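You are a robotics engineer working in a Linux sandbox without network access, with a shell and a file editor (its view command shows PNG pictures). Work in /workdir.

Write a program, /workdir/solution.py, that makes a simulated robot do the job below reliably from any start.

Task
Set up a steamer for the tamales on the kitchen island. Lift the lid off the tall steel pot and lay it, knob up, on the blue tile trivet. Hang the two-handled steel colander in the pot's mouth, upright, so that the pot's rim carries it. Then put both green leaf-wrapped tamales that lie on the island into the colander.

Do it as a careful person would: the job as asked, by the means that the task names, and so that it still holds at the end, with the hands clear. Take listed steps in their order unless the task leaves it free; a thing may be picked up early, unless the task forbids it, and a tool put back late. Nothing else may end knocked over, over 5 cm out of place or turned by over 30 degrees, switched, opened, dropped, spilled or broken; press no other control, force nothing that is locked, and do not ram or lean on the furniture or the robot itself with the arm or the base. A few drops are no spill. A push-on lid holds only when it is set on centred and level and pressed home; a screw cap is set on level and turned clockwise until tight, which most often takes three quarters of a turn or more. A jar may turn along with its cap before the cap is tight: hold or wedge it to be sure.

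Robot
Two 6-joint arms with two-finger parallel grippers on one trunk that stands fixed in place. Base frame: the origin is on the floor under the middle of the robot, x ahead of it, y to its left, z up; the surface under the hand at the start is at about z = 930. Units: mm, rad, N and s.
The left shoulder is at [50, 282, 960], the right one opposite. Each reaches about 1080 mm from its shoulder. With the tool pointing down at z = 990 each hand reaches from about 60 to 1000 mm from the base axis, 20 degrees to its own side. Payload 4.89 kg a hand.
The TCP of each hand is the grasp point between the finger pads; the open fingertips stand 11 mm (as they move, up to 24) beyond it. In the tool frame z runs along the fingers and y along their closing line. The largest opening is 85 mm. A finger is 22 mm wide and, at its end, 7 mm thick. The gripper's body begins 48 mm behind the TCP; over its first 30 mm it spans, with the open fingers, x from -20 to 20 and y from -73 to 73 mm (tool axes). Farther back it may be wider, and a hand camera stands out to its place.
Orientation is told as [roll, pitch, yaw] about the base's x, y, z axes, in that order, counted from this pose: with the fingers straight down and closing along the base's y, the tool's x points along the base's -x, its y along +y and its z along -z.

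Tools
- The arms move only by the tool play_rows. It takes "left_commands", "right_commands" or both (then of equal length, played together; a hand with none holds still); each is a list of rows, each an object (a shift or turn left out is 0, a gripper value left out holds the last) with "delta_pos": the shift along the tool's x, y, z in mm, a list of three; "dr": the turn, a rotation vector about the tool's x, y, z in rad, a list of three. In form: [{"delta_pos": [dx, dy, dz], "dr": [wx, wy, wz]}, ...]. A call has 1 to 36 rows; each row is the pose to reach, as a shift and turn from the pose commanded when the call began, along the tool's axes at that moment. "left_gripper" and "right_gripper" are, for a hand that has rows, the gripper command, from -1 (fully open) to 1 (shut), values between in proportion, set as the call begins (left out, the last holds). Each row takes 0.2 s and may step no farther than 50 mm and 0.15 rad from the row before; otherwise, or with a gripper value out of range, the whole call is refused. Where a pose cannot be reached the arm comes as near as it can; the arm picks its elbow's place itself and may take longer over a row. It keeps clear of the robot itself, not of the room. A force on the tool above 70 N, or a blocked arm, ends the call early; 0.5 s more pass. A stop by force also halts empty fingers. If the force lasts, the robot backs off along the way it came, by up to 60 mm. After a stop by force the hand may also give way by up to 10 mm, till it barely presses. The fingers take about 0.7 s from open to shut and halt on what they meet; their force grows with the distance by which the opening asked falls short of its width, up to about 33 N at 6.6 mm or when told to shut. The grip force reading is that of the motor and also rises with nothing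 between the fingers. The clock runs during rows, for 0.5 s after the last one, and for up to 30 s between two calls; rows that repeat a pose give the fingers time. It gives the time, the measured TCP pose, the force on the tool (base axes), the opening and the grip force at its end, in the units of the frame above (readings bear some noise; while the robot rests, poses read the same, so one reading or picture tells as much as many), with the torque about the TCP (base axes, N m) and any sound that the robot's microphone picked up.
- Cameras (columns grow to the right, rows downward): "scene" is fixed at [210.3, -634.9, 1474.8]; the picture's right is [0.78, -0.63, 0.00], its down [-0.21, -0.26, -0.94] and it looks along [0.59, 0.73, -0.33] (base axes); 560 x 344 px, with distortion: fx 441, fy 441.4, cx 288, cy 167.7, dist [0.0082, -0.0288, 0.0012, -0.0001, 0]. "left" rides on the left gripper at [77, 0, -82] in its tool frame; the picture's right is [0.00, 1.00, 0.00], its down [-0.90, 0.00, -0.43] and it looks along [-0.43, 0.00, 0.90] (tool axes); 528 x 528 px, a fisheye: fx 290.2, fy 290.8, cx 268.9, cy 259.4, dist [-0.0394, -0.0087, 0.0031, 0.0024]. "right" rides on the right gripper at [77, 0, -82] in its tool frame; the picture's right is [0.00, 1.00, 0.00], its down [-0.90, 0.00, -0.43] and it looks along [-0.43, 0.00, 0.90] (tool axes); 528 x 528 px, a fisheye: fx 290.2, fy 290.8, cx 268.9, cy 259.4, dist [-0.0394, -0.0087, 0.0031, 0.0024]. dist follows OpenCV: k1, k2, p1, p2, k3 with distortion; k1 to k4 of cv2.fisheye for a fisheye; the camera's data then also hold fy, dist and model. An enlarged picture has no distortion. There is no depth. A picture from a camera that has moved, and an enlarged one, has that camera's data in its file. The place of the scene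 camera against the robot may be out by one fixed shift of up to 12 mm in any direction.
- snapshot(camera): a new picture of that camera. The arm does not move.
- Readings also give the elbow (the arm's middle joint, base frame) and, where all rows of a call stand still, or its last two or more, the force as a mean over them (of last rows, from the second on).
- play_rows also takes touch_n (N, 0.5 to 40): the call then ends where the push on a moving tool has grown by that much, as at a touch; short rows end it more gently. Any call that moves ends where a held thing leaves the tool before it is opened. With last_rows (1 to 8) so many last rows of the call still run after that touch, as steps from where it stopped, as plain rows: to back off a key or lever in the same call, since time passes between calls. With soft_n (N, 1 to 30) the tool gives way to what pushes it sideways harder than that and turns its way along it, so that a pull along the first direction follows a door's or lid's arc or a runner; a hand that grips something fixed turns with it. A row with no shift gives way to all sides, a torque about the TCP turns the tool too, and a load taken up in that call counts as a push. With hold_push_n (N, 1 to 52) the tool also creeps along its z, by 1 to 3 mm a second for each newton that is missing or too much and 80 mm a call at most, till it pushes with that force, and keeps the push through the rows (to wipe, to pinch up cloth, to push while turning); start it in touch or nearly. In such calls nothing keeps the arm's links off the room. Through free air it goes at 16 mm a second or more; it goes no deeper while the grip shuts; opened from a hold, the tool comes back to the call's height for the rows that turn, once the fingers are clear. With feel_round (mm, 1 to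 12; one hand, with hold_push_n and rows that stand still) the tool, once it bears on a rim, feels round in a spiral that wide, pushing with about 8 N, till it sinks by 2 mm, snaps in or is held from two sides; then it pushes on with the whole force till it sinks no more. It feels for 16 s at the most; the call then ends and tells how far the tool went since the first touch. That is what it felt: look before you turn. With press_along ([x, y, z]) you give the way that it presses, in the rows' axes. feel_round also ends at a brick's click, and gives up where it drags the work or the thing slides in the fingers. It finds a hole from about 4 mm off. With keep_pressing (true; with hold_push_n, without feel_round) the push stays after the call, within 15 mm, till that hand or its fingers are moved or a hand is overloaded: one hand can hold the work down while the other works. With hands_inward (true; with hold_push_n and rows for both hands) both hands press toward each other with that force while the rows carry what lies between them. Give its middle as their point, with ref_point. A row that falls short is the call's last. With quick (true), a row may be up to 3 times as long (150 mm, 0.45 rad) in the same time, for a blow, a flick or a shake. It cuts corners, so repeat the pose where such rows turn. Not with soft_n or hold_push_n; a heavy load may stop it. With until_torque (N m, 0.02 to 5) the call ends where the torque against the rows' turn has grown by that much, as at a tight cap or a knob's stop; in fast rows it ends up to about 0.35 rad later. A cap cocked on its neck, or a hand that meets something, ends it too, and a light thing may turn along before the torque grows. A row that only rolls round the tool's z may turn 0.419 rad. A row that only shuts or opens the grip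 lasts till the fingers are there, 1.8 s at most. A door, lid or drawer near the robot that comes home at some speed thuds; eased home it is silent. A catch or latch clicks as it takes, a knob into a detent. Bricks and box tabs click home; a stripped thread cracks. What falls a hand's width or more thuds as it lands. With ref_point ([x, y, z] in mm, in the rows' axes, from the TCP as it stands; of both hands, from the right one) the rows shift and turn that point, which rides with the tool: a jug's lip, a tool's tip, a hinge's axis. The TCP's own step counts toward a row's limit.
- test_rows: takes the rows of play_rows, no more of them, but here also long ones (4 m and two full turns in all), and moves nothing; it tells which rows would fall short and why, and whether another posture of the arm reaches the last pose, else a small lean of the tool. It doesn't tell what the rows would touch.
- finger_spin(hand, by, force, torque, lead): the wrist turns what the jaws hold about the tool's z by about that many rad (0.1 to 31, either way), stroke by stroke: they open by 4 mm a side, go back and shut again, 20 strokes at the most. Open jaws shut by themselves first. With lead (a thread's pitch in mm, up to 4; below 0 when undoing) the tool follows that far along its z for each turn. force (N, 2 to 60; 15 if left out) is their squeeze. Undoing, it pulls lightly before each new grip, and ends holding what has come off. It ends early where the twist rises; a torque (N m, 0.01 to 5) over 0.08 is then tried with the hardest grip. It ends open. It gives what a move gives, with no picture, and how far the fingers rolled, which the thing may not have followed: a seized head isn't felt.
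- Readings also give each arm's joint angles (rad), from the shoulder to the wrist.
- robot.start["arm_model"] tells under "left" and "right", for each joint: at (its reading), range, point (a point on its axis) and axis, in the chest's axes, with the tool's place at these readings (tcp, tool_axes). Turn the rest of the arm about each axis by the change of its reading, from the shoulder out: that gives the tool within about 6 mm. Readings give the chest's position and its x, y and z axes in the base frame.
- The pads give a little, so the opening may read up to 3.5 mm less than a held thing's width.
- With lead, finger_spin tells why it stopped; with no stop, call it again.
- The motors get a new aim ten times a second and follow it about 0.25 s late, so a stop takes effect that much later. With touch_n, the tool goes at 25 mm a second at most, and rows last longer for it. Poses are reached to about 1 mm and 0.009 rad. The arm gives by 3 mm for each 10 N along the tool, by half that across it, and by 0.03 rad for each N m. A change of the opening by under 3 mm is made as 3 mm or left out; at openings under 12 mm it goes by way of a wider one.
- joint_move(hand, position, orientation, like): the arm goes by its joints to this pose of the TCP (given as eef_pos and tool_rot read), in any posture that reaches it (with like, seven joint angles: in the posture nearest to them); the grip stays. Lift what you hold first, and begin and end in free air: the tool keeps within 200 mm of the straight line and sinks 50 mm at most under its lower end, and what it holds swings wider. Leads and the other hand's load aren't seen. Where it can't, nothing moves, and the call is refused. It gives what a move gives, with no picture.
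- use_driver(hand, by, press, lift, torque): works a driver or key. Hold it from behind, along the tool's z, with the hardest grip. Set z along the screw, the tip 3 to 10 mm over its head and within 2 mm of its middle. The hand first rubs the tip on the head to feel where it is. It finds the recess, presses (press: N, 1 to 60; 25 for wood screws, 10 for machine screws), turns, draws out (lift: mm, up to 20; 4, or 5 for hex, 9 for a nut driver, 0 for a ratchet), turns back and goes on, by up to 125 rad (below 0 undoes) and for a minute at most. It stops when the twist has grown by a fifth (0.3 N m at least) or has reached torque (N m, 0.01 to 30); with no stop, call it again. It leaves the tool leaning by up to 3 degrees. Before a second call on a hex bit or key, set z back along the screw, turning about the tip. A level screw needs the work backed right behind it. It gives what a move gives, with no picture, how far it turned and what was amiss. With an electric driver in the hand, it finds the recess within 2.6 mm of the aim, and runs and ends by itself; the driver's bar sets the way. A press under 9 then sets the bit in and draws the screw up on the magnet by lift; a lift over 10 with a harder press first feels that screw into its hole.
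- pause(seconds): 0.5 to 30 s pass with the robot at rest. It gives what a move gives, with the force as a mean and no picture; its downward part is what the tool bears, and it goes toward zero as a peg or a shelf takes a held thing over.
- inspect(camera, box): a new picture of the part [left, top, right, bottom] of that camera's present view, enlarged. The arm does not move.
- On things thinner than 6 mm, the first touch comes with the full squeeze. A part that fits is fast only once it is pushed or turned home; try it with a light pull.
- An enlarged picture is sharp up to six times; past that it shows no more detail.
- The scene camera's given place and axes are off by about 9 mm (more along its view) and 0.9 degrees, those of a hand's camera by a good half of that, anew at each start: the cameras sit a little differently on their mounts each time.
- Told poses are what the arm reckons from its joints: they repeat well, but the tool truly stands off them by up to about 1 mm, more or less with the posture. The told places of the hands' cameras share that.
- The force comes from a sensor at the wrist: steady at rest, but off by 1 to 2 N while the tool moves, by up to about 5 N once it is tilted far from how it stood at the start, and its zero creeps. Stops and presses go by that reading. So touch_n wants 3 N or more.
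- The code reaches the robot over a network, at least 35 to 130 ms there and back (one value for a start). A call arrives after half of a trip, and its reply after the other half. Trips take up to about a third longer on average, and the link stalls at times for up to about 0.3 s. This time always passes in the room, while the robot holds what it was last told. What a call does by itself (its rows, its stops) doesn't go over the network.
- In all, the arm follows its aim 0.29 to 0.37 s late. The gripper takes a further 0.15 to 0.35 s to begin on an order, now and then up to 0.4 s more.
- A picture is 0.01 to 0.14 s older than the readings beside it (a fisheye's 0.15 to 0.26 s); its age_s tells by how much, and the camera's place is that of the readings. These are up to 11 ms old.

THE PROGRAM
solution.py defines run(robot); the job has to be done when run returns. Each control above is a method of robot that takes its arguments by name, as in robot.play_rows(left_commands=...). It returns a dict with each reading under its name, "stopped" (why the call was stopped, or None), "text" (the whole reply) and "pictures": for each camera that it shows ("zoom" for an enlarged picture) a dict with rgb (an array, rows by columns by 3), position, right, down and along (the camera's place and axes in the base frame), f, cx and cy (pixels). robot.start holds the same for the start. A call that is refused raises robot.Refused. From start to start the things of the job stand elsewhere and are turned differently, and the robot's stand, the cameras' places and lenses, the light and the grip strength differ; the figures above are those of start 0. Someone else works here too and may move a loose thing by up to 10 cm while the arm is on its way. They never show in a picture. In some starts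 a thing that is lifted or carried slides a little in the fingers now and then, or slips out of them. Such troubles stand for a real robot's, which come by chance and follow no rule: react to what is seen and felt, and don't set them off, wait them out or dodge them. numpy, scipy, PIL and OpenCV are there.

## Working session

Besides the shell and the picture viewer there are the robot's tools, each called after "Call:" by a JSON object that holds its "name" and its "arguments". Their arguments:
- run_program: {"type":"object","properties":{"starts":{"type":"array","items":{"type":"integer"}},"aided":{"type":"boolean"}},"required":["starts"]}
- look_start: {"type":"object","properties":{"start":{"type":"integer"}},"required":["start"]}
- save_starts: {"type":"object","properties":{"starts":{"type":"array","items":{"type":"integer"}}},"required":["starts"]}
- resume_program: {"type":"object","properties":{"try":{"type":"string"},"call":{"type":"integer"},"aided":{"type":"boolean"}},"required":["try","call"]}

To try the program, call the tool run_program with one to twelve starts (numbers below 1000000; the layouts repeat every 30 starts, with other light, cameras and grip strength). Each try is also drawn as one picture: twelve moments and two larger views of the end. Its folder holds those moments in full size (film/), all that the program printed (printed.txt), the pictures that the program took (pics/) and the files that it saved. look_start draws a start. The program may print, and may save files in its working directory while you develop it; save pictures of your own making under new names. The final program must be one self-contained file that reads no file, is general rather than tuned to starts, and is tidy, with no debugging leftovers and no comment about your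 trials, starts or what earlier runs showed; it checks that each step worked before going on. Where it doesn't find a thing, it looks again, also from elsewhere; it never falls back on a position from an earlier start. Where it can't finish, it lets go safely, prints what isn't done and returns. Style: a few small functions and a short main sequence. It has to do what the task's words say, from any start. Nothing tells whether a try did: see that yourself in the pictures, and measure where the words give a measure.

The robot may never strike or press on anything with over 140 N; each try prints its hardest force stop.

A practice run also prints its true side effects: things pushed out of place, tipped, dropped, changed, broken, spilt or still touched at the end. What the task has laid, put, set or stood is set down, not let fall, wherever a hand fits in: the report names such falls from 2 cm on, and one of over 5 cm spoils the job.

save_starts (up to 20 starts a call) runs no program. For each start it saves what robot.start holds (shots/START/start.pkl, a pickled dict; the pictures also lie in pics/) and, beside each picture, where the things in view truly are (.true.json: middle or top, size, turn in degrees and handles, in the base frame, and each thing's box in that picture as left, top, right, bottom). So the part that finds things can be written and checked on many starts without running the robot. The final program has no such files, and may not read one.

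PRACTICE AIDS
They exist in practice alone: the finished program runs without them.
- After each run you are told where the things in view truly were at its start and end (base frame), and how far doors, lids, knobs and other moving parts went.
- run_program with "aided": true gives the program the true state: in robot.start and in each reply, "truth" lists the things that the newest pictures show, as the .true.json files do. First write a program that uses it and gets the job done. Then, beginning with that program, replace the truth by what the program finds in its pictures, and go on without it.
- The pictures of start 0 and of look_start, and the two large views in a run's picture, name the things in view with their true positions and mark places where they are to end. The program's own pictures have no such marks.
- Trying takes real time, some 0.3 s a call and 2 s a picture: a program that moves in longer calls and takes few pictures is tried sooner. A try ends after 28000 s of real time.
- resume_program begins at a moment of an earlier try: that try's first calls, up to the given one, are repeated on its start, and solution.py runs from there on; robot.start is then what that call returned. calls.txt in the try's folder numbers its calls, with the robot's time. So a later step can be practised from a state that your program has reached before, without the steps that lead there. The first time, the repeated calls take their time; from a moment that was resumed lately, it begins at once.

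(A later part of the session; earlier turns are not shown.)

Call:
{"name": "run_program", "arguments": {"starts": [85,145,175,132,139,135], "aided": true}}

```text
start 85: the program ran to its end; ended at 411 s after 195 calls; force stops 0; side effects: none; picture: runs/073_start85/film.png
truly, at the start (base frame, mm): stock pot lid middle [1063.0, -217.0, 1123.0], turned -11.0 degrees; tile trivet middle [897.0, 209.0, 934.0], turned -90.0 degrees; colander middle [505.0, -202.0, 992.0], turned 0.0 degrees; stock pot middle [1063.0, -217.0, 1016.0], turned -11.0 degrees; leaf-wrapped tamal middle [577.0, -484.0, 944.0], turned 153.0 degrees; leaf-wrapped tamal middle [900.0, -449.0, 944.0], turned 144.0 degrees; block of cheese middle [599.0, 120.0, 950.0]
truly, at the end (base frame, mm): stock pot lid middle [895.0, 210.0, 965.0], turned 112.0 degrees; tile trivet middle [897.0, 209.0, 934.0], turned -90.0 degrees; colander middle [1052.0, -201.0, 1088.0], turned 61.0 degrees; stock pot middle [1059.0, -211.0, 1016.0], turned -8.0 degrees; leaf-wrapped tamal middle [1072.0, -211.0, 1103.0], turned 27.0 degrees
No arm can hang the colander in the pot.
No arm can hang the colander in the pot.
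The right arm did not get there: stopped in row 12 (right hand): the held thing left the tool; the commanded pose is now the measured one.

start 145: the program ran to its end; ended at 341 s after 171 calls; force stops 0; side effects: none; picture: runs/073_start145/film.png
truly, at the start (base frame, mm): stock pot lid middle [1063.0, -217.0, 1123.0], turned -11.0 degrees; tile trivet middle [897.0, 209.0, 934.0], turned -90.0 degrees; colander middle [505.0, -202.0, 992.0], turned 0.0 degrees; stock pot middle [1063.0, -217.0, 1016.0], turned -11.0 degrees; leaf-wrapped tamal middle [577.0, -484.0, 944.0], turned 153.0 degrees; leaf-wrapped tamal middle [900.0, -449.0, 944.0], turned 144.0 degrees; block of cheese middle [599.0, 120.0, 950.0]
truly, at the end (base frame, mm): stock pot lid middle [895.0, 209.0, 965.0], turned 121.0 degrees; tile trivet middle [897.0, 209.0, 934.0], turned -90.0 degrees; colander middle [1062.0, -216.0, 1087.0], turned 56.0 degrees; stock pot middle [1061.0, -218.0, 1016.0], turned -12.0 degrees; leaf-wrapped tamal middle [1050.0, -215.0, 1076.0], turned 173.0 degrees; leaf-wrapped tamal middle [1066.0, -227.0, 1100.0], turned 172.0 degrees

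start 175: the program ran to its end; ended at 442 s after 210 calls; force stops 0; side effects: leaf-wrapped tamal was let fall 2 cm into its place; picture: runs/073_start175/film.png
truly, at the start (base frame, mm): stock pot lid middle [1063.0, -217.0, 1123.0], turned -11.0 degrees; tile trivet middle [897.0, 209.0, 934.0], turned -90.0 degrees; colander middle [505.0, -202.0, 992.0], turned 0.0 degrees; stock pot middle [1063.0, -217.0, 1016.0], turned -11.0 degrees; leaf-wrapped tamal middle [577.0, -484.0, 944.0], turned 153.0 degrees; leaf-wrapped tamal middle [900.0, -449.0, 944.0], turned 144.0 degrees; block of cheese middle [599.0, 120.0, 950.0]
truly, at the end (base frame, mm): stock pot lid middle [896.0, 209.0, 965.0], turned 141.0 degrees; tile trivet middle [897.0, 209.0, 934.0], turned -90.0 degrees; colander middle [1055.0, -204.0, 1088.0], turned 63.0 degrees; stock pot middle [1060.0, -213.0, 1016.0], turned -9.0 degrees; leaf-wrapped tamal middle [1070.0, -206.0, 1102.0], turned 39.0 degrees
No arm can hang the colander in the pot.
No arm can hang the colander in the pot.
The tamal is not where it was.

start 132: the program ran to its end; ended at 281 s after 134 calls; force stops 0; side effects: none; picture: runs/073_start132/film.png
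truly, at the start (base frame, mm): stock pot lid middle [1005.0, 82.0, 1123.0], turned -178.0 degrees; tile trivet middle [850.0, 365.0, 934.0], turned 90.0 degrees; colander middle [552.0, 83.0, 992.0], turned 110.0 degrees; stock pot middle [1005.0, 82.0, 1016.0], turned -178.0 degrees; leaf-wrapped tamal middle [619.0, -166.0, 944.0], turned 168.0 degrees; leaf-wrapped tamal middle [856.0, -204.0, 944.0], turned 145.0 degrees
truly, at the end (base frame, mm): stock pot lid middle [846.0, 362.0, 965.0], turned 160.0 degrees; tile trivet middle [850.0, 365.0, 934.0], turned 90.0 degrees; colander middle [1005.0, 81.0, 1087.0], turned 62.0 degrees; stock pot middle [1005.0, 82.0, 1016.0], turned -178.0 degrees; leaf-wrapped tamal middle [1006.0, 77.0, 1079.0], turned 173.0 degrees; leaf-wrapped tamal middle [1001.0, 81.0, 1107.0], turned 157.0 degrees

start 139: the program ran to its end; ended at 345 s after 175 calls; force stops 0; side effects: none; picture: runs/073_start139/film.png
truly, at the start (base frame, mm): stock pot lid middle [958.0, 82.0, 1123.0], turned -83.0 degrees; tile trivet middle [914.0, 368.0, 934.0], turned -169.0 degrees; colander middle [550.0, 35.0, 992.0], turned -99.0 degrees; stock pot middle [958.0, 82.0, 1016.0], turned -83.0 degrees; leaf-wrapped tamal middle [777.0, -178.0, 944.0], turned 176.0 degrees; leaf-wrapped tamal middle [960.0, -362.0, 944.0], turned -143.0 degrees
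truly, at the end (base frame, mm): stock pot lid middle [915.0, 366.0, 965.0], turned -98.0 degrees; tile trivet middle [914.0, 368.0, 934.0], turned -169.0 degrees; colander middle [960.0, 80.0, 1087.0], turned -112.0 degrees; stock pot middle [958.0, 81.0, 1016.0], turned -82.0 degrees; leaf-wrapped tamal middle [955.0, 82.0, 1079.0], turned -174.0 degrees; leaf-wrapped tamal middle [955.0, 75.0, 1107.0], turned -23.0 degrees
The colander is not where it was.

start 135: the program ran to its end; ended at 353 s after 168 calls; force stops 0; side effects: none; picture: runs/073_start135/film.png
truly, at the start (base frame, mm): stock pot lid middle [965.0, 15.0, 1123.0], turned -8.0 degrees; tile trivet middle [677.0, 239.0, 934.0], turned 83.0 degrees; colander middle [490.0, -27.0, 992.0], turned -92.0 degrees; stock pot middle [965.0, 15.0, 1016.0], turned -8.0 degrees; leaf-wrapped tamal middle [430.0, -347.0, 944.0], turned 3.0 degrees; leaf-wrapped tamal middle [992.0, -348.0, 944.0], turned -125.0 degrees; block of cheese middle [530.0, 237.0, 950.0]
truly, at the end (base frame, mm): stock pot lid middle [677.0, 237.0, 965.0], turned 42.0 degrees; tile trivet middle [677.0, 239.0, 934.0], turned 83.0 degrees; colander middle [969.0, 15.0, 1087.0], turned -109.0 degrees; stock pot middle [965.0, 15.0, 1016.0], turned -8.0 degrees; leaf-wrapped tamal middle [967.0, 10.0, 1079.0], turned -8.0 degrees; leaf-wrapped tamal middle [975.0, 17.0, 1107.0], turned -142.0 degrees
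The colander does not go down there.
```

```bash
cd /workdir && ls runs | tail -8 && cat build.sh && wc -l dev/p_*.py && cat dev/p_5job.py
```

```text
072_start55
072_start85
073_start132
073_start135
073_start139
073_start145
073_start175
073_start85
#!/bin/bash
cd /workdir/dev
case $1 in
 aided) cat p_0head.py p_1arm.py p_2plan.py p_3move.py p_5job.py aided.py shim.py;;
 dev) cat p_0head.py p_1arm.py p_2plan.py p_3move.py p_4see.py p_5job.py shim.py;;
 final) cat p_0head.py p_1arm.py p_2plan.py p_3move.py p_4see.py p_5job.py;;
esac > ../solution.py
python3 -m py_compile ../solution.py
   98 dev/p_0head.py
  129 dev/p_1arm.py
  225 dev/p_2plan.py
  115 dev/p_3move.py
  225 dev/p_4see.py
  332 dev/p_5job.py
 1124 total
# ---------------------------------------------------------------- keeping track of things

class Job:
    """The arms, their cameras and what is known of the things on the island."""

    def __init__(self, robot):
        self.robot = robot
        self.arms = {hand: Arm(robot, hand) for hand in SIDE}
        self.errors = {hand: np.zeros(6) for hand in SIDE}
        self.things, self.setbacks = {}, Counter()
        self.laid_in, self.rehung, self.upset = 0, 0, False

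    def others(self, name=None):
        return [thing for key, thing in self.things.items() if key != name]

    def travel(self, arm, goal, opening=None, name=None):
        """Bring a hand, and the thing `name` in it, through free air to a pose."""
        riding = finger_balls(max(arm.read("width"), opening or 0))
        if name:
            riding = np.vstack([riding, placed(LOAD[arm.load.kind], arm.load.at, arm.load.axes)])
        path = route(arm.hand, arm.pose(), goal, riding, self.others(name), self.arms[OTHER[arm.hand]].balls())
        arm.go(path, 28 if name else 45, opening)

    def park(self, arm):
        """Bring an empty hand to its lookout; where the way is barred, from a little higher up."""
        if np.linalg.norm(arm.pose()[0] - lookout(arm.hand)[0]) > 10:
            try:
                self.travel(arm, lookout(arm.hand), OPEN)
            except Stuck:
                p, R = arm.pose()
                arm.follow([(p + 50 * UP - [15, 0, 0], R)], 5, touch_n=5)
                self.travel(arm, lookout(arm.hand), OPEN)

    def snap(self, hand):
        """A hand camera's picture, once the arm is at rest."""
        self.arms[hand].rest(0.5)
        return self.robot.snapshot(camera=hand)["pictures"][hand]

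    def look(self, *hands):
        balls = np.vstack([arm.balls() for arm in self.arms.values()])
        return [Sight(self.snap(hand), self.errors[hand], balls) for hand in hands]


def keep_or_find(sights, kind, known, heights):
    """A thing at about its known pose if it is seen there, else at the first of the heights at which it is found."""
    if known:
        known = known._replace(at=np.r_[known.at[:2], min(heights, key=lambda z: abs(z - known.at[2]))])
    for guess in chain([known] if known else [], chain.from_iterable(find(sights, kind, z) for z in heights)):
        thing = fit(sights, guess, [4, 4, 0], [0.04, 0.04, 0.02])
        if is_seen(sights, thing):
            return thing if tilt(thing) > 0.07 else level(thing, thing.at[2])
    return None


def settle(sights, known, found):
    """Of a known pose and a newly found one, the known one stays unless the pictures clearly speak for the other."""
    return found if found and (not known or evidence(sights, found) > evidence(sights, known) + 0.23) else known


def recognise(job, sights):
    """Bring what is known of the things up to date; tells whether all of them are accounted for."""
    old, new, rim = job.things, {}, standing("pot")
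    colander = old.get("colander")
    if colander and "pot" in old and gap(colander.at, old["pot"].at) < 120:
        hung = Thing("colander", old["pot"].at + COLANDER_OVER_POT * UP, euler("Z", yaw(colander)))
        colander = best_turn(sights, hung, TILTS)
    new["colander"] = keep_or_find(sights, "colander", colander, [standing("colander"), rim + COLANDER_OVER_POT])
    heights = [standing("lid") + 4, rim + LID_OVER_POT]
    if new["colander"] and new["colander"].at[2] > rim:
        heights = heights[:1]
    elif "pot" not in old:
        heights = heights[1:]
    new["lid"] = keep_or_find(sights, "lid", old.get("lid"), heights)
    covers = [thing for thing in new.values() if thing and thing.at[2] > rim]
    if covers:
        new["pot"] = level(covers[0], rim)._replace(kind="pot")
    else:
        new["pot"] = next(iter(find(sights, "pot", rim, old["pot"].at if "pot" in old else None)), None)
    sights = [sight.past([thing for thing in new.values() if thing]) for sight in sights]
    for kind in ("trivet", "block"):
        new[kind] = settle(sights, old.get(kind), next(iter(find(sights, kind, standing(kind))), None))
    heights = [standing("tamal"), ON_EDGE] if job.upset else [standing("tamal")]
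    tamales = surest(sights, [tamal for z in heights for tamal in find(sights, "tamal", z)])[:2]
    for k, tamal in enumerate(sorted(tamales, key=lambda thing: thing.at[0])):
        known = [level(thing, tamal.at[2]) for thing in old.values()
                 if thing.kind == "tamal" and gap(thing.at, tamal.at) < 40]
        new[f"tamal {k}"] = settle(sights, next(iter(known), None), tamal)
    job.things = {**{name: thing for name, thing in old.items() if thing.kind != "tamal"},
                  **{name: thing for name, thing in new.items() if thing}}
    job.laid_in = min(job.laid_in, 2 - len(tamales))
    return all(new[kind] for kind in ("pot", "lid", "colander", "trivet")) and len(tamales) + job.laid_in == 2


def survey(job):
    """Look over the island from the lookouts, and from elsewhere while something is missing."""
    for arm in job.arms.values():
        job.park(arm)
    sights = job.look(*SIDE)
    for x, hand in [(x, hand) for x in (720.0, 480.0) for hand in ("right", "left")]:
        if recognise(job, sights):
            return
        with suppress(Stuck):
            job.travel(job.arms[hand], (np.array([x, 180 * SIDE[hand], 1380]), leaning(-0.6 * SIDE[hand], x / 900)))
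            sights += job.look(hand)
        job.park(job.arms[hand])
    recognise(job, sights)


def get_bearings(job):
    """Calibrate both hand cameras on the way to the lookouts."""
    for hand, arm in job.arms.items():
        job.travel(arm, (np.array([520.0, 260 * SIDE[hand], 1290]), leaning(0, 0, SIDE[hand] * np.pi / 2)))
        pictures = [job.robot.start["pictures"][hand], job.snap(hand)]
        job.park(arm)
        job.errors[hand] = calibrate(pictures + [job.snap(hand)])


# ---------------------------------------------------------------- the steps

Step = namedtuple("Step", "words name target ways")


def look_closely(job, arm, name, expected, slack):
    """A thing's pose from a hand's camera close by; it has to lie within `slack` of where it is expected."""
    sights, kind = job.look(arm.hand), expected.kind
    found = [fit(sights, expected, [3, 3, 0], [0, 0, 0.04])] + find(sights, kind, expected.at[2], expected.at)
    found = [thing for thing in found if is_seen(sights, thing, True)]
    if not found:
        raise Stuck(f"The {kind} is not to be seen where it was")
    seen = job.things[name] = max(found, key=lambda thing: evidence(sights, thing) - 0.002 * gap(thing.at, expected.at))
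    turn = (yaw(seen) - yaw(expected) + np.pi / 2) % np.pi - np.pi / 2 if kind == "tamal" else 0.0
    if gap(seen.at, expected.at) + 100 * abs(turn) > slack:
        raise Stuck(f"The {kind} is not where it was")
    return Thing(kind, seen.at, euler("Z", turn) @ expected.axes)


def aim(plan, seen):
    """A plan's poses for taking a thing, carried over to where the thing is seen."""
    spin = seen.axes @ plan.thing.axes.T
    return [(seen.at + spin @ (p - plan.thing.at), spin @ R) for p, R in plan.take]


def take(job, name, plan):
    """Go to a thing, looking at it again as the hand comes closer, grip it and lift it."""
    arm, kind = job.arms[plan.hand], plan.thing.kind
    job.travel(arm, plan.take[0], HANDLING[kind].enter)
    seen = look_closely(job, arm, name, plan.thing, 30)
    arm.go(aim(plan, seen)[:2], 15)
    seen = look_closely(job, arm, name, seen, 14)
    _, near, grip, lifted = aim(plan, seen)
    unloaded = arm.read("wrist_force")[2]
    arm.go([near, grip], 4, touch_n=5)
    look_closely(job, arm, name, seen, 15)
    arm.take_over(seen)
    if kind == "tamal":
        arm.pinch()
    else:
        arm.grip(0.0)
    arm.confirm_grip()
    arm.go([lifted], 8)
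    arm.confirm_grip()
    if unloaded - arm.read("wrist_force")[2] > 7.5:
        arm.follow([grip], 5)
        arm.release(kind)
        raise Stuck(f"The {kind} does not come free")


def find_hanging(sights, held, grip):
    """The pose of a thing that is held by its rim and may have slid and swung down in the fingers."""
    poses = []
    for k in range(6):
        swing = Rotation.from_rotvec(0.13 * k * unit(np.cross(UP, held.at - grip))).as_matrix()
        guess = Thing(held.kind, grip + swing @ (held.at - grip) - 4 * k * UP, swing @ held.axes)
        poses.append(fit(sights, guess, [2, 2, 4], 0.04))
    return poses[np.argmax([evidence(sights, pose) - 0.03 * k for k, pose in enumerate(poses)])]


def look_at_load(job, arm, target):
    """Check with both cameras how the thing sits in the hand, and where the `target` stands that is to bear it."""
    sights = job.look(*SIDE)
    arm.confirm_grip()
    if arm.load.kind == "colander":
        arm.take_over(find_hanging(sights, arm.carried(), arm.pose()[0]))
    if target:
        sights, known = [sight.past([arm.carried()]) for sight in sights], job.things[target]
        near = known if target == "trivet" else fit(sights, known, [3, 3, 0], 0)
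        job.things[target] = settle(sights, near, next(iter(find(sights, target, known.at[2], known.at)), None))


def put(job, arm, step, above):
    """Carry the held thing to a pose above its place, check on both from there, and set it down."""
    handling = HANDLING[arm.load.kind]
    for _ in range(4):
        job.travel(arm, above, name=step.name)
        look_at_load(job, arm, step.target)
        ways = step.ways()
        plan = plan_move(arm.hand, arm.carried(), arm.grip_on_load(), ways, job.others(step.name))
        if plan.put is None:
            break
        above, *way, (p, R), (out, _) = plan.put
        place, axes = arm.pose()
        if np.linalg.norm(above[0] - place) < 40 and np.linalg.norm(turn_between(axes, above[1])) < 0.35:
            arm.go([above], 15)
            arm.follow(way + [(p - 5 * UP, R)], 5, touch_n=5)
            if arm.carried().at[2] < ways.at[:, -1, 2].min() + handling.short:
                job.things[step.name] = arm.carried()
                arm.release(arm.load.kind)
                return arm.go([(arm.pose()[0] + out - p, R)], 12)
            arm.go([above], 10)
    raise Stuck(f"The {arm.load.kind} does not go down there")


def let_go(job, arm, name):
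    """After trouble, put back what the hand still holds, open it and draw it back."""
    arm.rest(1.0)
    origin = job.things[name]
    if arm.holds():
        back = Step("", name, None, lambda: onto(origin.at, yaw(origin) + degrees(-30, 30, 10)))
        plan = plan_move(arm.hand, arm.carried(), arm.grip_on_load(), back.ways(), job.others(name))
        with suppress(Stuck):
            if plan.put:
                return put(job, arm, back, plan.put[0])
    p, R = arm.pose()
    if arm.holds():
        arm.follow([(p - (arm.carried().at[2] - standing(origin.kind)) * UP, R)], 5, touch_n=5)
    if arm.load:
        job.things[name] = arm.carried()
    arm.release(origin.kind)
    arm.follow([(arm.pose()[0] - 60 * R[..., 2], R)], 12)


def push(job, name, pushes):
    """Push a tamal that no hand can grip as it is."""
    tamal = job.things[name]
    hand, (above, start, *sweep, away) = plan_push(tamal, pushes(tamal), job.others(name))
    arm = job.arms[hand]
    job.travel(arm, above, 0.0)
    stopped = arm.follow([start], 5, touch_n=5) or arm.follow(sweep, 5, touch_n=8)
    p, R = arm.pose()
    arm.go([(p + 45 * UP, R) if stopped else away], 10)


def stopover(job, step, score):
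    """A step and its plan to a bare spot from which an arm gets the thing to its goal with a better score, or None."""
    thing, others = job.things[step.name], job.others(step.name)
    spots = np.stack(grid(np.arange(540, 720, 20.0), np.arange(-160, 240, 20.0), TABLE + 20, 0.0), -1)
    merit = np.minimum(clearance(spots[:, None], others), 170) - 0.1 * np.hypot(*(spots[:, :2] - [600, 0]).T)
    spot = np.r_[spots[merit.argmax(), :2], standing(thing.kind)]
    onward = max((plan_far(hand, Thing(thing.kind, spot, euler("Z", reach_heading(hand, spot))), GRIPS[thing.kind],
                           step.ways(), others) for hand in SIDE), key=lambda plan: plan.score)
    if onward.score > score + 8 and gap(spot, thing.at) > 40:
        turns = degrees(0, 350, 10)
        ways = onto(spot, yaw(onward.thing) + turns)._replace(cost=30 * np.abs(np.sin(turns)))
        plan = best_plan(thing, ways, others, job.setbacks)
        if plan.put:
            return Step("", step.name, None, lambda: ways), plan
    return None


def sees_tamal_inside(job, arm):
    """Whether a hand is over the colander and its camera shows leaf green in the bowl."""
    bowl, sight = job.things["colander"].at, job.look(arm.hand)[0]
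    green = read_off(sight.maps["green"] + sight.maps["yellow"], sight.pixels(bowl + ring(25, -55)[None])).mean()
    return gap(arm.pose()[0], bowl) < 170 and green > 0.25


def attempt(job, step):
    """Try a step, or one that leads up to it; after trouble the hand is left empty."""
    if not {step.name, step.target} <= set(job.things):
        raise Stuck(f"Something is missing to {step.words}")
    thing = job.things[step.name]
    job.rehung += thing.kind == "colander" and thing.at[2] > standing("pot")
    if thing.kind == "tamal" and thing.at[2] == ON_EDGE:
        job.upset = False
        return push(job, step.name, tipping)
    plan = best_plan(thing, step.ways(), job.others(step.name), job.setbacks)
    step, plan = (plan.score < 0 and stopover(job, step, plan.score)) or (step, plan)
    if not plan.put and thing.kind == "tamal":
        return push(job, step.name, turning)
    if not plan.put:
        raise Stuck(f"No arm can {step.words}")
    arm = job.arms[plan.hand]
    try:
        take(job, step.name, plan)
        put(job, arm, step, plan.put[0])
        job.setbacks.clear()
    except Stuck as trouble:
        print(f"{trouble}.")
        job.setbacks[arm.hand] += 1
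        job.upset |= thing.kind == "tamal"
        let_go(job, arm, step.name)
    if step.target == "colander" and sees_tamal_inside(job, arm):
        job.laid_in += 1


def rests_on(job, name, base, height, most_tilt):
    thing, base = job.things.get(name), job.things.get(base)
    return thing and base and np.linalg.norm(thing.at - base.at - height * UP) < 20 and tilt(thing) < most_tilt


def steps_left(job):
    """What is still to do, in its order.

    A colander that hangs askew is hung anew while it is empty. After a setback the other tamal gets its turn.
    """
    steps, loose = [], sum(thing.kind == "tamal" for thing in job.things.values())
    askew = 0.3 if job.laid_in else 0.11 + 0.04 * job.rehung
    if not rests_on(job, "lid", "trivet", STANDS["lid"], 0.15):
        steps.append(Step("lay the lid on the trivet", "lid", "trivet", lambda: onto_trivet(job.things["trivet"])))
    if not rests_on(job, "colander", "pot", COLANDER_OVER_POT, askew):
        steps.append(Step("hang the colander in the pot", "colander", "pot", lambda: into_pot(job.things["pot"])))
    tamal = f"tamal {sum(job.setbacks.values()) % max(loose, 1)}"
    return steps + [Step("put a tamal into the colander", tamal, "colander",
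                         lambda: into_colander(job.things["colander"], job.laid_in))] * (2 - job.laid_in)


def run(robot):
    job = Job(robot)
    with suppress(Stuck):
        get_bearings(job)
    for rounds_left in range(25, -1, -1):
        try:
            survey(job)
            steps = steps_left(job)
            if not steps or not rounds_left or sum(job.setbacks.values()) > 6:
                break
            attempt(job, steps[0])
        except Stuck as trouble:
            print(f"{trouble}.")
            job.setbacks["both"] += 1
    for step in steps_left(job):
        print("Not done:", step.words)
```

```bash
cd /workdir && cat dev/p_0head.py dev/p_2plan.py
```

```text
"""Set up a steamer: lid onto the trivet, colander into the pot, both tamales into the colander.

Lengths are in mm, angles in rad. A pose is a pair (place, axes) in the base frame.
"""
from collections import Counter, namedtuple
from contextlib import suppress
from copy import copy
from itertools import chain, combinations

import cv2
import numpy as np
from scipy.optimize import least_squares
from scipy.spatial.transform import Rotation

TABLE = 930.0
UP = np.array([0.0, 0.0, 1.0])
DOWN = np.diag([-1.0, 1.0, -1.0])
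OPEN = 85.0
SIDE = {"left": 1.0, "right": -1.0}
OTHER = {"left": "right", "right": "left"}

# A thing is placed by the middle of its knob (lid), of its rim (pot, colander) or of its body.
Thing = namedtuple("Thing", "kind at axes")
STANDS = {"pot": 172.0, "lid": 48.0, "colander": 125.0, "tamal": 14.0, "trivet": 8.0, "block": 20.0}
LID_OVER_POT, COLANDER_OVER_POT, ON_EDGE = 42.0, 48.0, TABLE + 35
SECTIONS = {
    "pot": [(0, -170), (104, -170), (104, -27), (138, -27), (104, -27), (104, 0), (109, 0)],
    "lid": [(110, -42), (60, -27), (10, -20), (18, 6), (0, 6)],
    "colander": [(0, -101), (51, -101), (74, -88), (91, -68), (102, -48), (107, -28), (111, 0), (118, 0),
                 (118, -8), (148, -8)],
    "tamal": [(41, -14), (41, 14), (0, 14)],
    "trivet": [(120, 0), (0, 0)],
    "block": [(62, -20), (62, 20), (0, 20)],
}
STRETCH = {"tamal": 32.0}


class Stuck(Exception):
    """A step can't go on as planned."""


# ---------------------------------------------------------------- geometry

def unit(v):
    return v / np.maximum(np.linalg.norm(v, axis=-1, keepdims=True), 1e-9)


def dot(a, b):
    return (a * b).sum(-1)


def apply(axes, v):
    return (axes @ np.asarray(v, float)[..., None])[..., 0]


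def heading(angle):
    return np.stack([np.cos(angle), np.sin(angle), np.zeros_like(angle)], -1)


def euler(order, *angles):
    """Rotations about the moving axes named in `order`, for whole arrays of angles."""
    a = np.stack(np.broadcast_arrays(*angles), -1).astype(float)
    return Rotation.from_euler(order, a.reshape(-1, len(order))).as_matrix().reshape(a.shape[:-1] + (3, 3))


def leaning(toward, lean, spin=0.0, roll=0.0):
    """Tool axes with the fingers leaning toward a heading; with no spin the camera is on the upper side."""
    return euler("ZYZ", toward, -np.asarray(lean), np.pi + np.asarray(spin)) @ euler("X", roll) @ DOWN


def grid(*values):
    return [g.ravel() for g in np.meshgrid(*values, indexing="ij")]


def degrees(start, stop, step):
    return np.radians(np.arange(start, stop + 1e-6, step))


def gap(a, b):
    return float(np.linalg.norm((a - b)[:2]))


def yaw(thing):
    return float(np.arctan2(thing.axes[1, 0], thing.axes[0, 0]))


def tilt(thing):
    return float(np.arccos(np.clip(thing.axes[2, 2], -1, 1)))


def standing(kind):
    return TABLE + STANDS[kind]


def level(thing, z):
    return Thing(thing.kind, np.r_[thing.at[:2], z], euler("Z", yaw(thing)))


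# ---------------------------------------------------------------- grips, resting places and plans

# Grips are tool poses in a thing's frame. Ways are a thing's poses from the way in to where it rests.
Grips = namedtuple("Grips", "at axes cost")
Ways = namedtuple("Ways", "at axes cost")
Plan = namedtuple("Plan", "score hand thing take put")
# Openings to go in with and to let go with; the widths that a good grip reads;
# how far above its place a touch still counts as setting the thing down.
Handling = namedtuple("Handling", "enter release widths short")
HANDLING = {"lid": Handling(75.0, 62.0, (30, 42), 32.0),
            "colander": Handling(44.0, 34.0, (2, 12), 40.0),
            "tamal": Handling(OPEN, 80.0, (54, 76), 40.0)}


def hoop(radius, z, size, n=16):
    return np.c_[radius * heading(np.arange(n) * 2 * np.pi / n) + z * UP, np.full(n, size)]


LOAD = {"lid": hoop(102, -39, 9),
        "colander": np.vstack([hoop(140, -6, 10), hoop(88, -52, 14), hoop(52, -117, 8)]),
        "tamal": np.array([(x, y, 0, 14) for x in (-51, 0, 51) for y in (-21, 21)], float)}


def lid_grips():
    toward, lean = grid(degrees(0, 350, 10), degrees(30, 72, 6))
    axes = leaning(toward, lean)
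    return Grips(1.5 * UP - 8 * axes[..., 2], axes, 5 * lean)


def colander_grips():
    """Across the wall, clear of the handles, so deep that the flange lies behind the pads."""
    toward, spin, skew = grid(np.r_[degrees(40, 140, 10), degrees(220, 320, 10)], [-np.pi / 2, np.pi / 2],
                              degrees(0, 30, 10))
    axes = leaning(toward, np.radians(16), spin) @ euler("Y", -skew)
    return Grips(20 * axes[..., 2] - 113 * heading(toward) - UP, axes, 25 * skew)


def tamal_grips():
    """Across the middle, with the fingertips down at the table. A little askew, the pads' edges get a firmer hold."""
    lean, skew, roll = grid(degrees(-10, 62, 6), degrees(-7.5, 7.5, 7.5), degrees(-8, 8, 4))
    axes = euler("ZX", skew, roll) @ leaning(0, lean)
    high = fingertip(66) * np.cos(lean) + 11 * np.abs(np.sin(lean)) + 42 * np.abs(np.sin(roll)) - STANDS["tamal"]
    back = np.minimum(high / np.cos(lean), 10)[:, None] * axes[..., 2] * [1, 1, 0]
    return Grips(high[:, None] * UP - back, axes, 70 * np.abs(roll) + 8 * (abs(skew) < 0.01) + 3 * np.abs(lean - 0.3))


GRIPS = {"lid": lid_grips(), "colander": colander_grips(), "tamal": tamal_grips()}
ENOUGH = 12.0
WAY_IN = np.array([1.0, 0.65, 0.3, 0.0])


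def ways_to(at, axes, entry, cost, tip=0.0):
    """Straight ways from `at + entry` to `at`; `tip` is a rotation vector that the thing loses on the way."""
    tips = WAY_IN[:, None] * (tip + np.zeros_like(entry))[:, None]
    tipped = Rotation.from_rotvec(tips.reshape(-1, 3)).as_matrix().reshape(tips.shape + (3,))
    return Ways(np.reshape(at, (-1, 1, 3)) + WAY_IN[:, None] * entry[:, None], tipped @ axes[:, None], cost)


def onto(at, yaws):
    return ways_to(at, euler("Z", yaws), np.tile(50 * UP, (len(yaws), 1)), np.zeros(len(yaws)))


def onto_trivet(trivet):
    return onto(trivet.at + STANDS["lid"] * UP, degrees(0, 350, 10))


def into_pot(pot):
    """Straight down; or, where the pot is far, from nearer by and foot first."""
    spin, back = grid(degrees(0, 355, 5), [0, 25, 50])
    entry = (110 - 0.1 * back)[:, None] * UP - back[:, None] * [1, 0, 0]
    return ways_to(pot.at + COLANDER_OVER_POT * UP, euler("Z", spin), entry, 0.08 * back,
                   np.radians(0.3 * back)[:, None] * [0, -1, 0])


def into_colander(colander, inside):
    """Onto the bowl's floor or the tamal that lies there; a little short of that where the arm can't get so deep."""
    spin, slope, bank, short, ahead, back = grid(degrees(-75, 75, 15), degrees(-20, 30, 10), degrees(-20, 20, 10),
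                                                 np.arange(0, 37, 6), [-30, -15, 0, 10], [0, 40, 55, 70])
    depth = 72 - 26 * inside - short
    at = colander.at - depth[:, None] * UP + ahead[:, None] * heading(spin)
    entry = (depth + 38)[:, None] * UP - back[:, None] * heading(spin)
    cost = 0.7 * short + 15 * np.abs(slope) + 20 * np.abs(bank) + 0.4 * np.abs(ahead) + 0.05 * back
    return ways_to(at, euler("ZYX", spin, slope, bank), entry, cost)


def paths(p, R, shifts):
    """Poses shifted step by step, with the steps along the last axis."""
    p = np.stack([p + shift for shift in shifts], -2)
    return p, np.broadcast_to(R[..., None, :, :], p.shape + (3,)).copy()


def take_paths(thing, grips):
    """The tool's stand-off, a pose nearer by, the grip and the first lift."""
    p, R = thing.at + apply(thing.axes, grips.at), thing.axes @ grips.axes
    off = 15 * UP - 55 * R[..., 2]
    return paths(p, R, [off, 0.65 * off, 0, 30 * UP - [10, 0, 0]])


def put_paths(at, axes, grips):
    """The tool's poses for each grip along each way, and last the pose that it draws back to."""
    p, R = at + apply(axes, grips.at[:, None, None]), axes @ grips.axes[:, None, None]
    out = p[..., -1:, :] - 65 * R[..., -1:, :, 2] - [12, 0, 0]
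    return np.concatenate([p, out], -2), np.concatenate([R, R[..., -1:, :, :]], -3)


def plan_move(hand, thing, grips, ways, things):
    """The best plan for one hand to take a thing by one of the grips and set it down by one of the ways.

    A single grip is one that the hand has already.
    """
    handling, held = HANDLING[thing.kind], len(grips.cost) == 1
    take = take_paths(thing, grips)
    joints = joints_for(hand, *take)[0]
    waiting = arm_balls(OTHER[hand], joints_for(OTHER[hand], *lookout(OTHER[hand]))[0])
    free = np.minimum(room(hand, *take, handling.enter, things), apart(arm_balls(hand, joints), waiting).min(-1))
    shut = placed(finger_balls(np.mean(handling.widths)), take[0][:, 2], take[1][:, 2])
    free = np.full(1, ENOUGH) if held else np.minimum(np.minimum(free, clearance(shut, things) - 2), ENOUGH)
    keep = np.argsort(grips.cost - free)[:max(30, 40000 // len(ways.cost))]
    keep = keep[free[keep] > 0]
    grips, plan = Grips(*(v[keep] for v in grips)), Plan(-np.inf, hand, thing, None, None)
    sample = np.unique(np.geomspace(1, len(ways.cost), 10 ** 6 if held else 60000).astype(int)) - 1
    for some in np.array_split(np.argsort(ways.cost)[sample], len(sample) // 150 + 1):
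        at, axes, cost = (v[some] for v in ways)
        if not len(keep) or plan.score > (free[keep] - grips.cost).max() - cost[0] - 1:
            break
        p, R = put_paths(at, axes, grips)
        margin = np.minimum(free[keep, None], room(hand, p, R, handling.release, things))
        margin = np.minimum(margin, clearance(placed(LOAD[thing.kind], at[:, :2], axes[:, :2]), things).min(-1))
        swing = np.abs(joints_for(hand, p[:, :, 0], R[:, :, 0])[0] - joints[keep, None, -1]).max(-1)
        score = margin - grips.cost[:, None] - cost - swing - 8 * np.maximum(swing - (0 if held else 2), 0)
        score[margin <= 0] = -np.inf
        g, k = np.unravel_index(score.argmax(), score.shape)
        if score[g, k] > plan.score:
            taking = list(zip(take[0][keep[g]], take[1][keep[g]]))
            plan = Plan(score[g, k], hand, thing, taking, list(zip(p[g, k], R[g, k])))
    return plan


def plan_far(hand, thing, grips, ways, things):
    """The same; but where that plan is poor, a tamal may be held nearer its end, which reaches farther."""
    plan = plan_move(hand, thing, grips, ways, things)
    if thing.kind != "tamal" or plan.score > -15:
        return plan
    by_end = Grips(grips.at - [25, 0, 0], grips.axes, grips.cost + 4)
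    return max(plan, plan_move(hand, thing, by_end, ways, things), key=lambda plan: plan.score)


def either_way(thing):
    return [thing, thing._replace(axes=thing.axes * [-1, -1, 1])] if thing.kind == "tamal" else [thing]


def best_plan(thing, ways, things, setbacks):
    """The best plan of either hand. After setbacks other grips get a chance, and so does the other hand."""
    grips, tries = GRIPS[thing.kind], sum(setbacks.values())
    grips = grips._replace(cost=grips.cost + 3 * tries * np.random.default_rng(tries).random(len(grips.cost)))
    plans = (plan_far(hand, end, grips, ways, things) for hand in SIDE for end in either_way(thing))
    return max(plans, key=lambda plan: plan.score - 5 * setbacks[plan.hand] ** 2)


def turning(tamal):
    """Paths for the fingertips that push a tamal round by one end, each with its outcome and its cost."""
    for start, side, turn in zip(*grid(yaw(tamal) + np.array([0, np.pi]), [-1, 1], degrees(20, 80, 15))):
        pivot, sweep = tamal.at - 80 * heading(start), start + side * np.linspace(0.22, -turn, 8)
        after = Thing("tamal", pivot + 80 * heading(sweep[-1]), euler("Z", sweep[-1]))
        yield pivot + 130 * heading(sweep) + 46 * side * heading(sweep + np.pi / 2) - 7 * UP, after, 5 * turn


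def tipping(tamal):
    """The same for laying a tamal flat that stands on its edge."""
    for across in heading(yaw(tamal) + np.array([-0.5, 0.5]) * np.pi):
        after = level(tamal._replace(at=tamal.at + 50 * across), standing("tamal"))
        yield tamal.at + np.linspace(-85, 30, 8)[:, None] * across + 10 * UP, after, 0.0


def plan_push(tamal, pushes, things):
    """A hand and a path for its shut fingers: the push that leaves a tamal easiest to grip, away from the edges."""
    options = []
    for tips, after, cost in pushes:
        outward = (after.at[:2] < np.minimum(tamal.at[:2], [450, -230])).any()
        if outward or clearance(placed(LOAD["tamal"], after.at, after.axes), things) < 15:
            continue
        tips = np.vstack([tips[0] + 45 * UP, tips, tips[-2] + 45 * UP])
        for hand in SIDE:
            toward, lean = grid(reach_heading(hand, tamal.at) + degrees(-40, 40, 10), degrees(18, 60, 6))
            R = np.repeat(leaning(toward, lean)[:, None], len(tips), 1)
            p = tips - fingertip(0) * R[..., 2] + 11 * np.sin(lean)[:, None, None] * UP
            margin = np.minimum(room(hand, p, R, 0.0, things), ENOUGH)
            k = np.argmax(margin - lean)
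            if margin[k] > 0:
                ease = max(room(hand, *take_paths(end, GRIPS["tamal"]), OPEN, things).max()
                           for end in either_way(after))
                options.append((min(ease, 30) + 0.3 * margin[k] - cost - 15 * lean[k], hand, list(zip(p[k], R[k]))))
    if not options:
        raise Stuck("No arm reaches the tamal")
    return max(options, key=lambda option: option[0])[1:]


def route(hand, start, goal, riding, things, other_arm):
    """Poses along a path through the joints that arches over the things, and swerves where that isn't enough."""
    a, b = (np.clip(joints_for(hand, *pose)[0], LOW, HIGH) for pose in (start, goal))
    arch = np.stack(grid(*[[0, 0.06, 0.13, 0.22, 0.33, 0.46]] * 2))[..., None] * [0, -1, 0, -1, 0, 0]
    chance = np.random.default_rng(0)
    best, least = None, np.inf
    for swerve in np.r_[0, np.repeat([0.08, 0.16, 0.3], 4)]:
        out, back = arch + swerve * chance.normal(size=arch.shape)
        corners = np.broadcast_arrays(a, a + out, b + back, b)
        q = np.concatenate([np.linspace(u, v, n, axis=1) for u, v, n in zip(corners, corners[1:], (12, 40, 12))], 1)
        p, R, _ = posture(hand, q)
        balls = np.concatenate([arm_balls(hand, q), placed(riding, p, R)], -2)
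        free = np.minimum(clearance(balls, things), (balls[..., 2] - balls[..., 3]).min(-1) - TABLE)
        free = np.minimum(free, apart(balls, other_arm))
        detour = np.linalg.norm(out, axis=-1) + np.linalg.norm(back, axis=-1)
        ends = min(free[0, 0], free[0, -1])
        cost = (np.maximum(55 - free, 0) ** 2).mean(-1) + 100 * detour
        cost += 200 * np.maximum(min(ends, 15) - free.min(-1), 0)
        cost[(free.min(-1) < min(4, ends - 2)) | ((q < LOW) | (q > HIGH)).any((1, 2))] = np.inf
        if cost.min() < least:
            best, least = list(zip(p[cost.argmin()], R[cost.argmin()])), cost.min()
        if least < 1200:
            break
    if best is None:
        raise Stuck(f"There is no free way for the {hand} arm")
    return best
```

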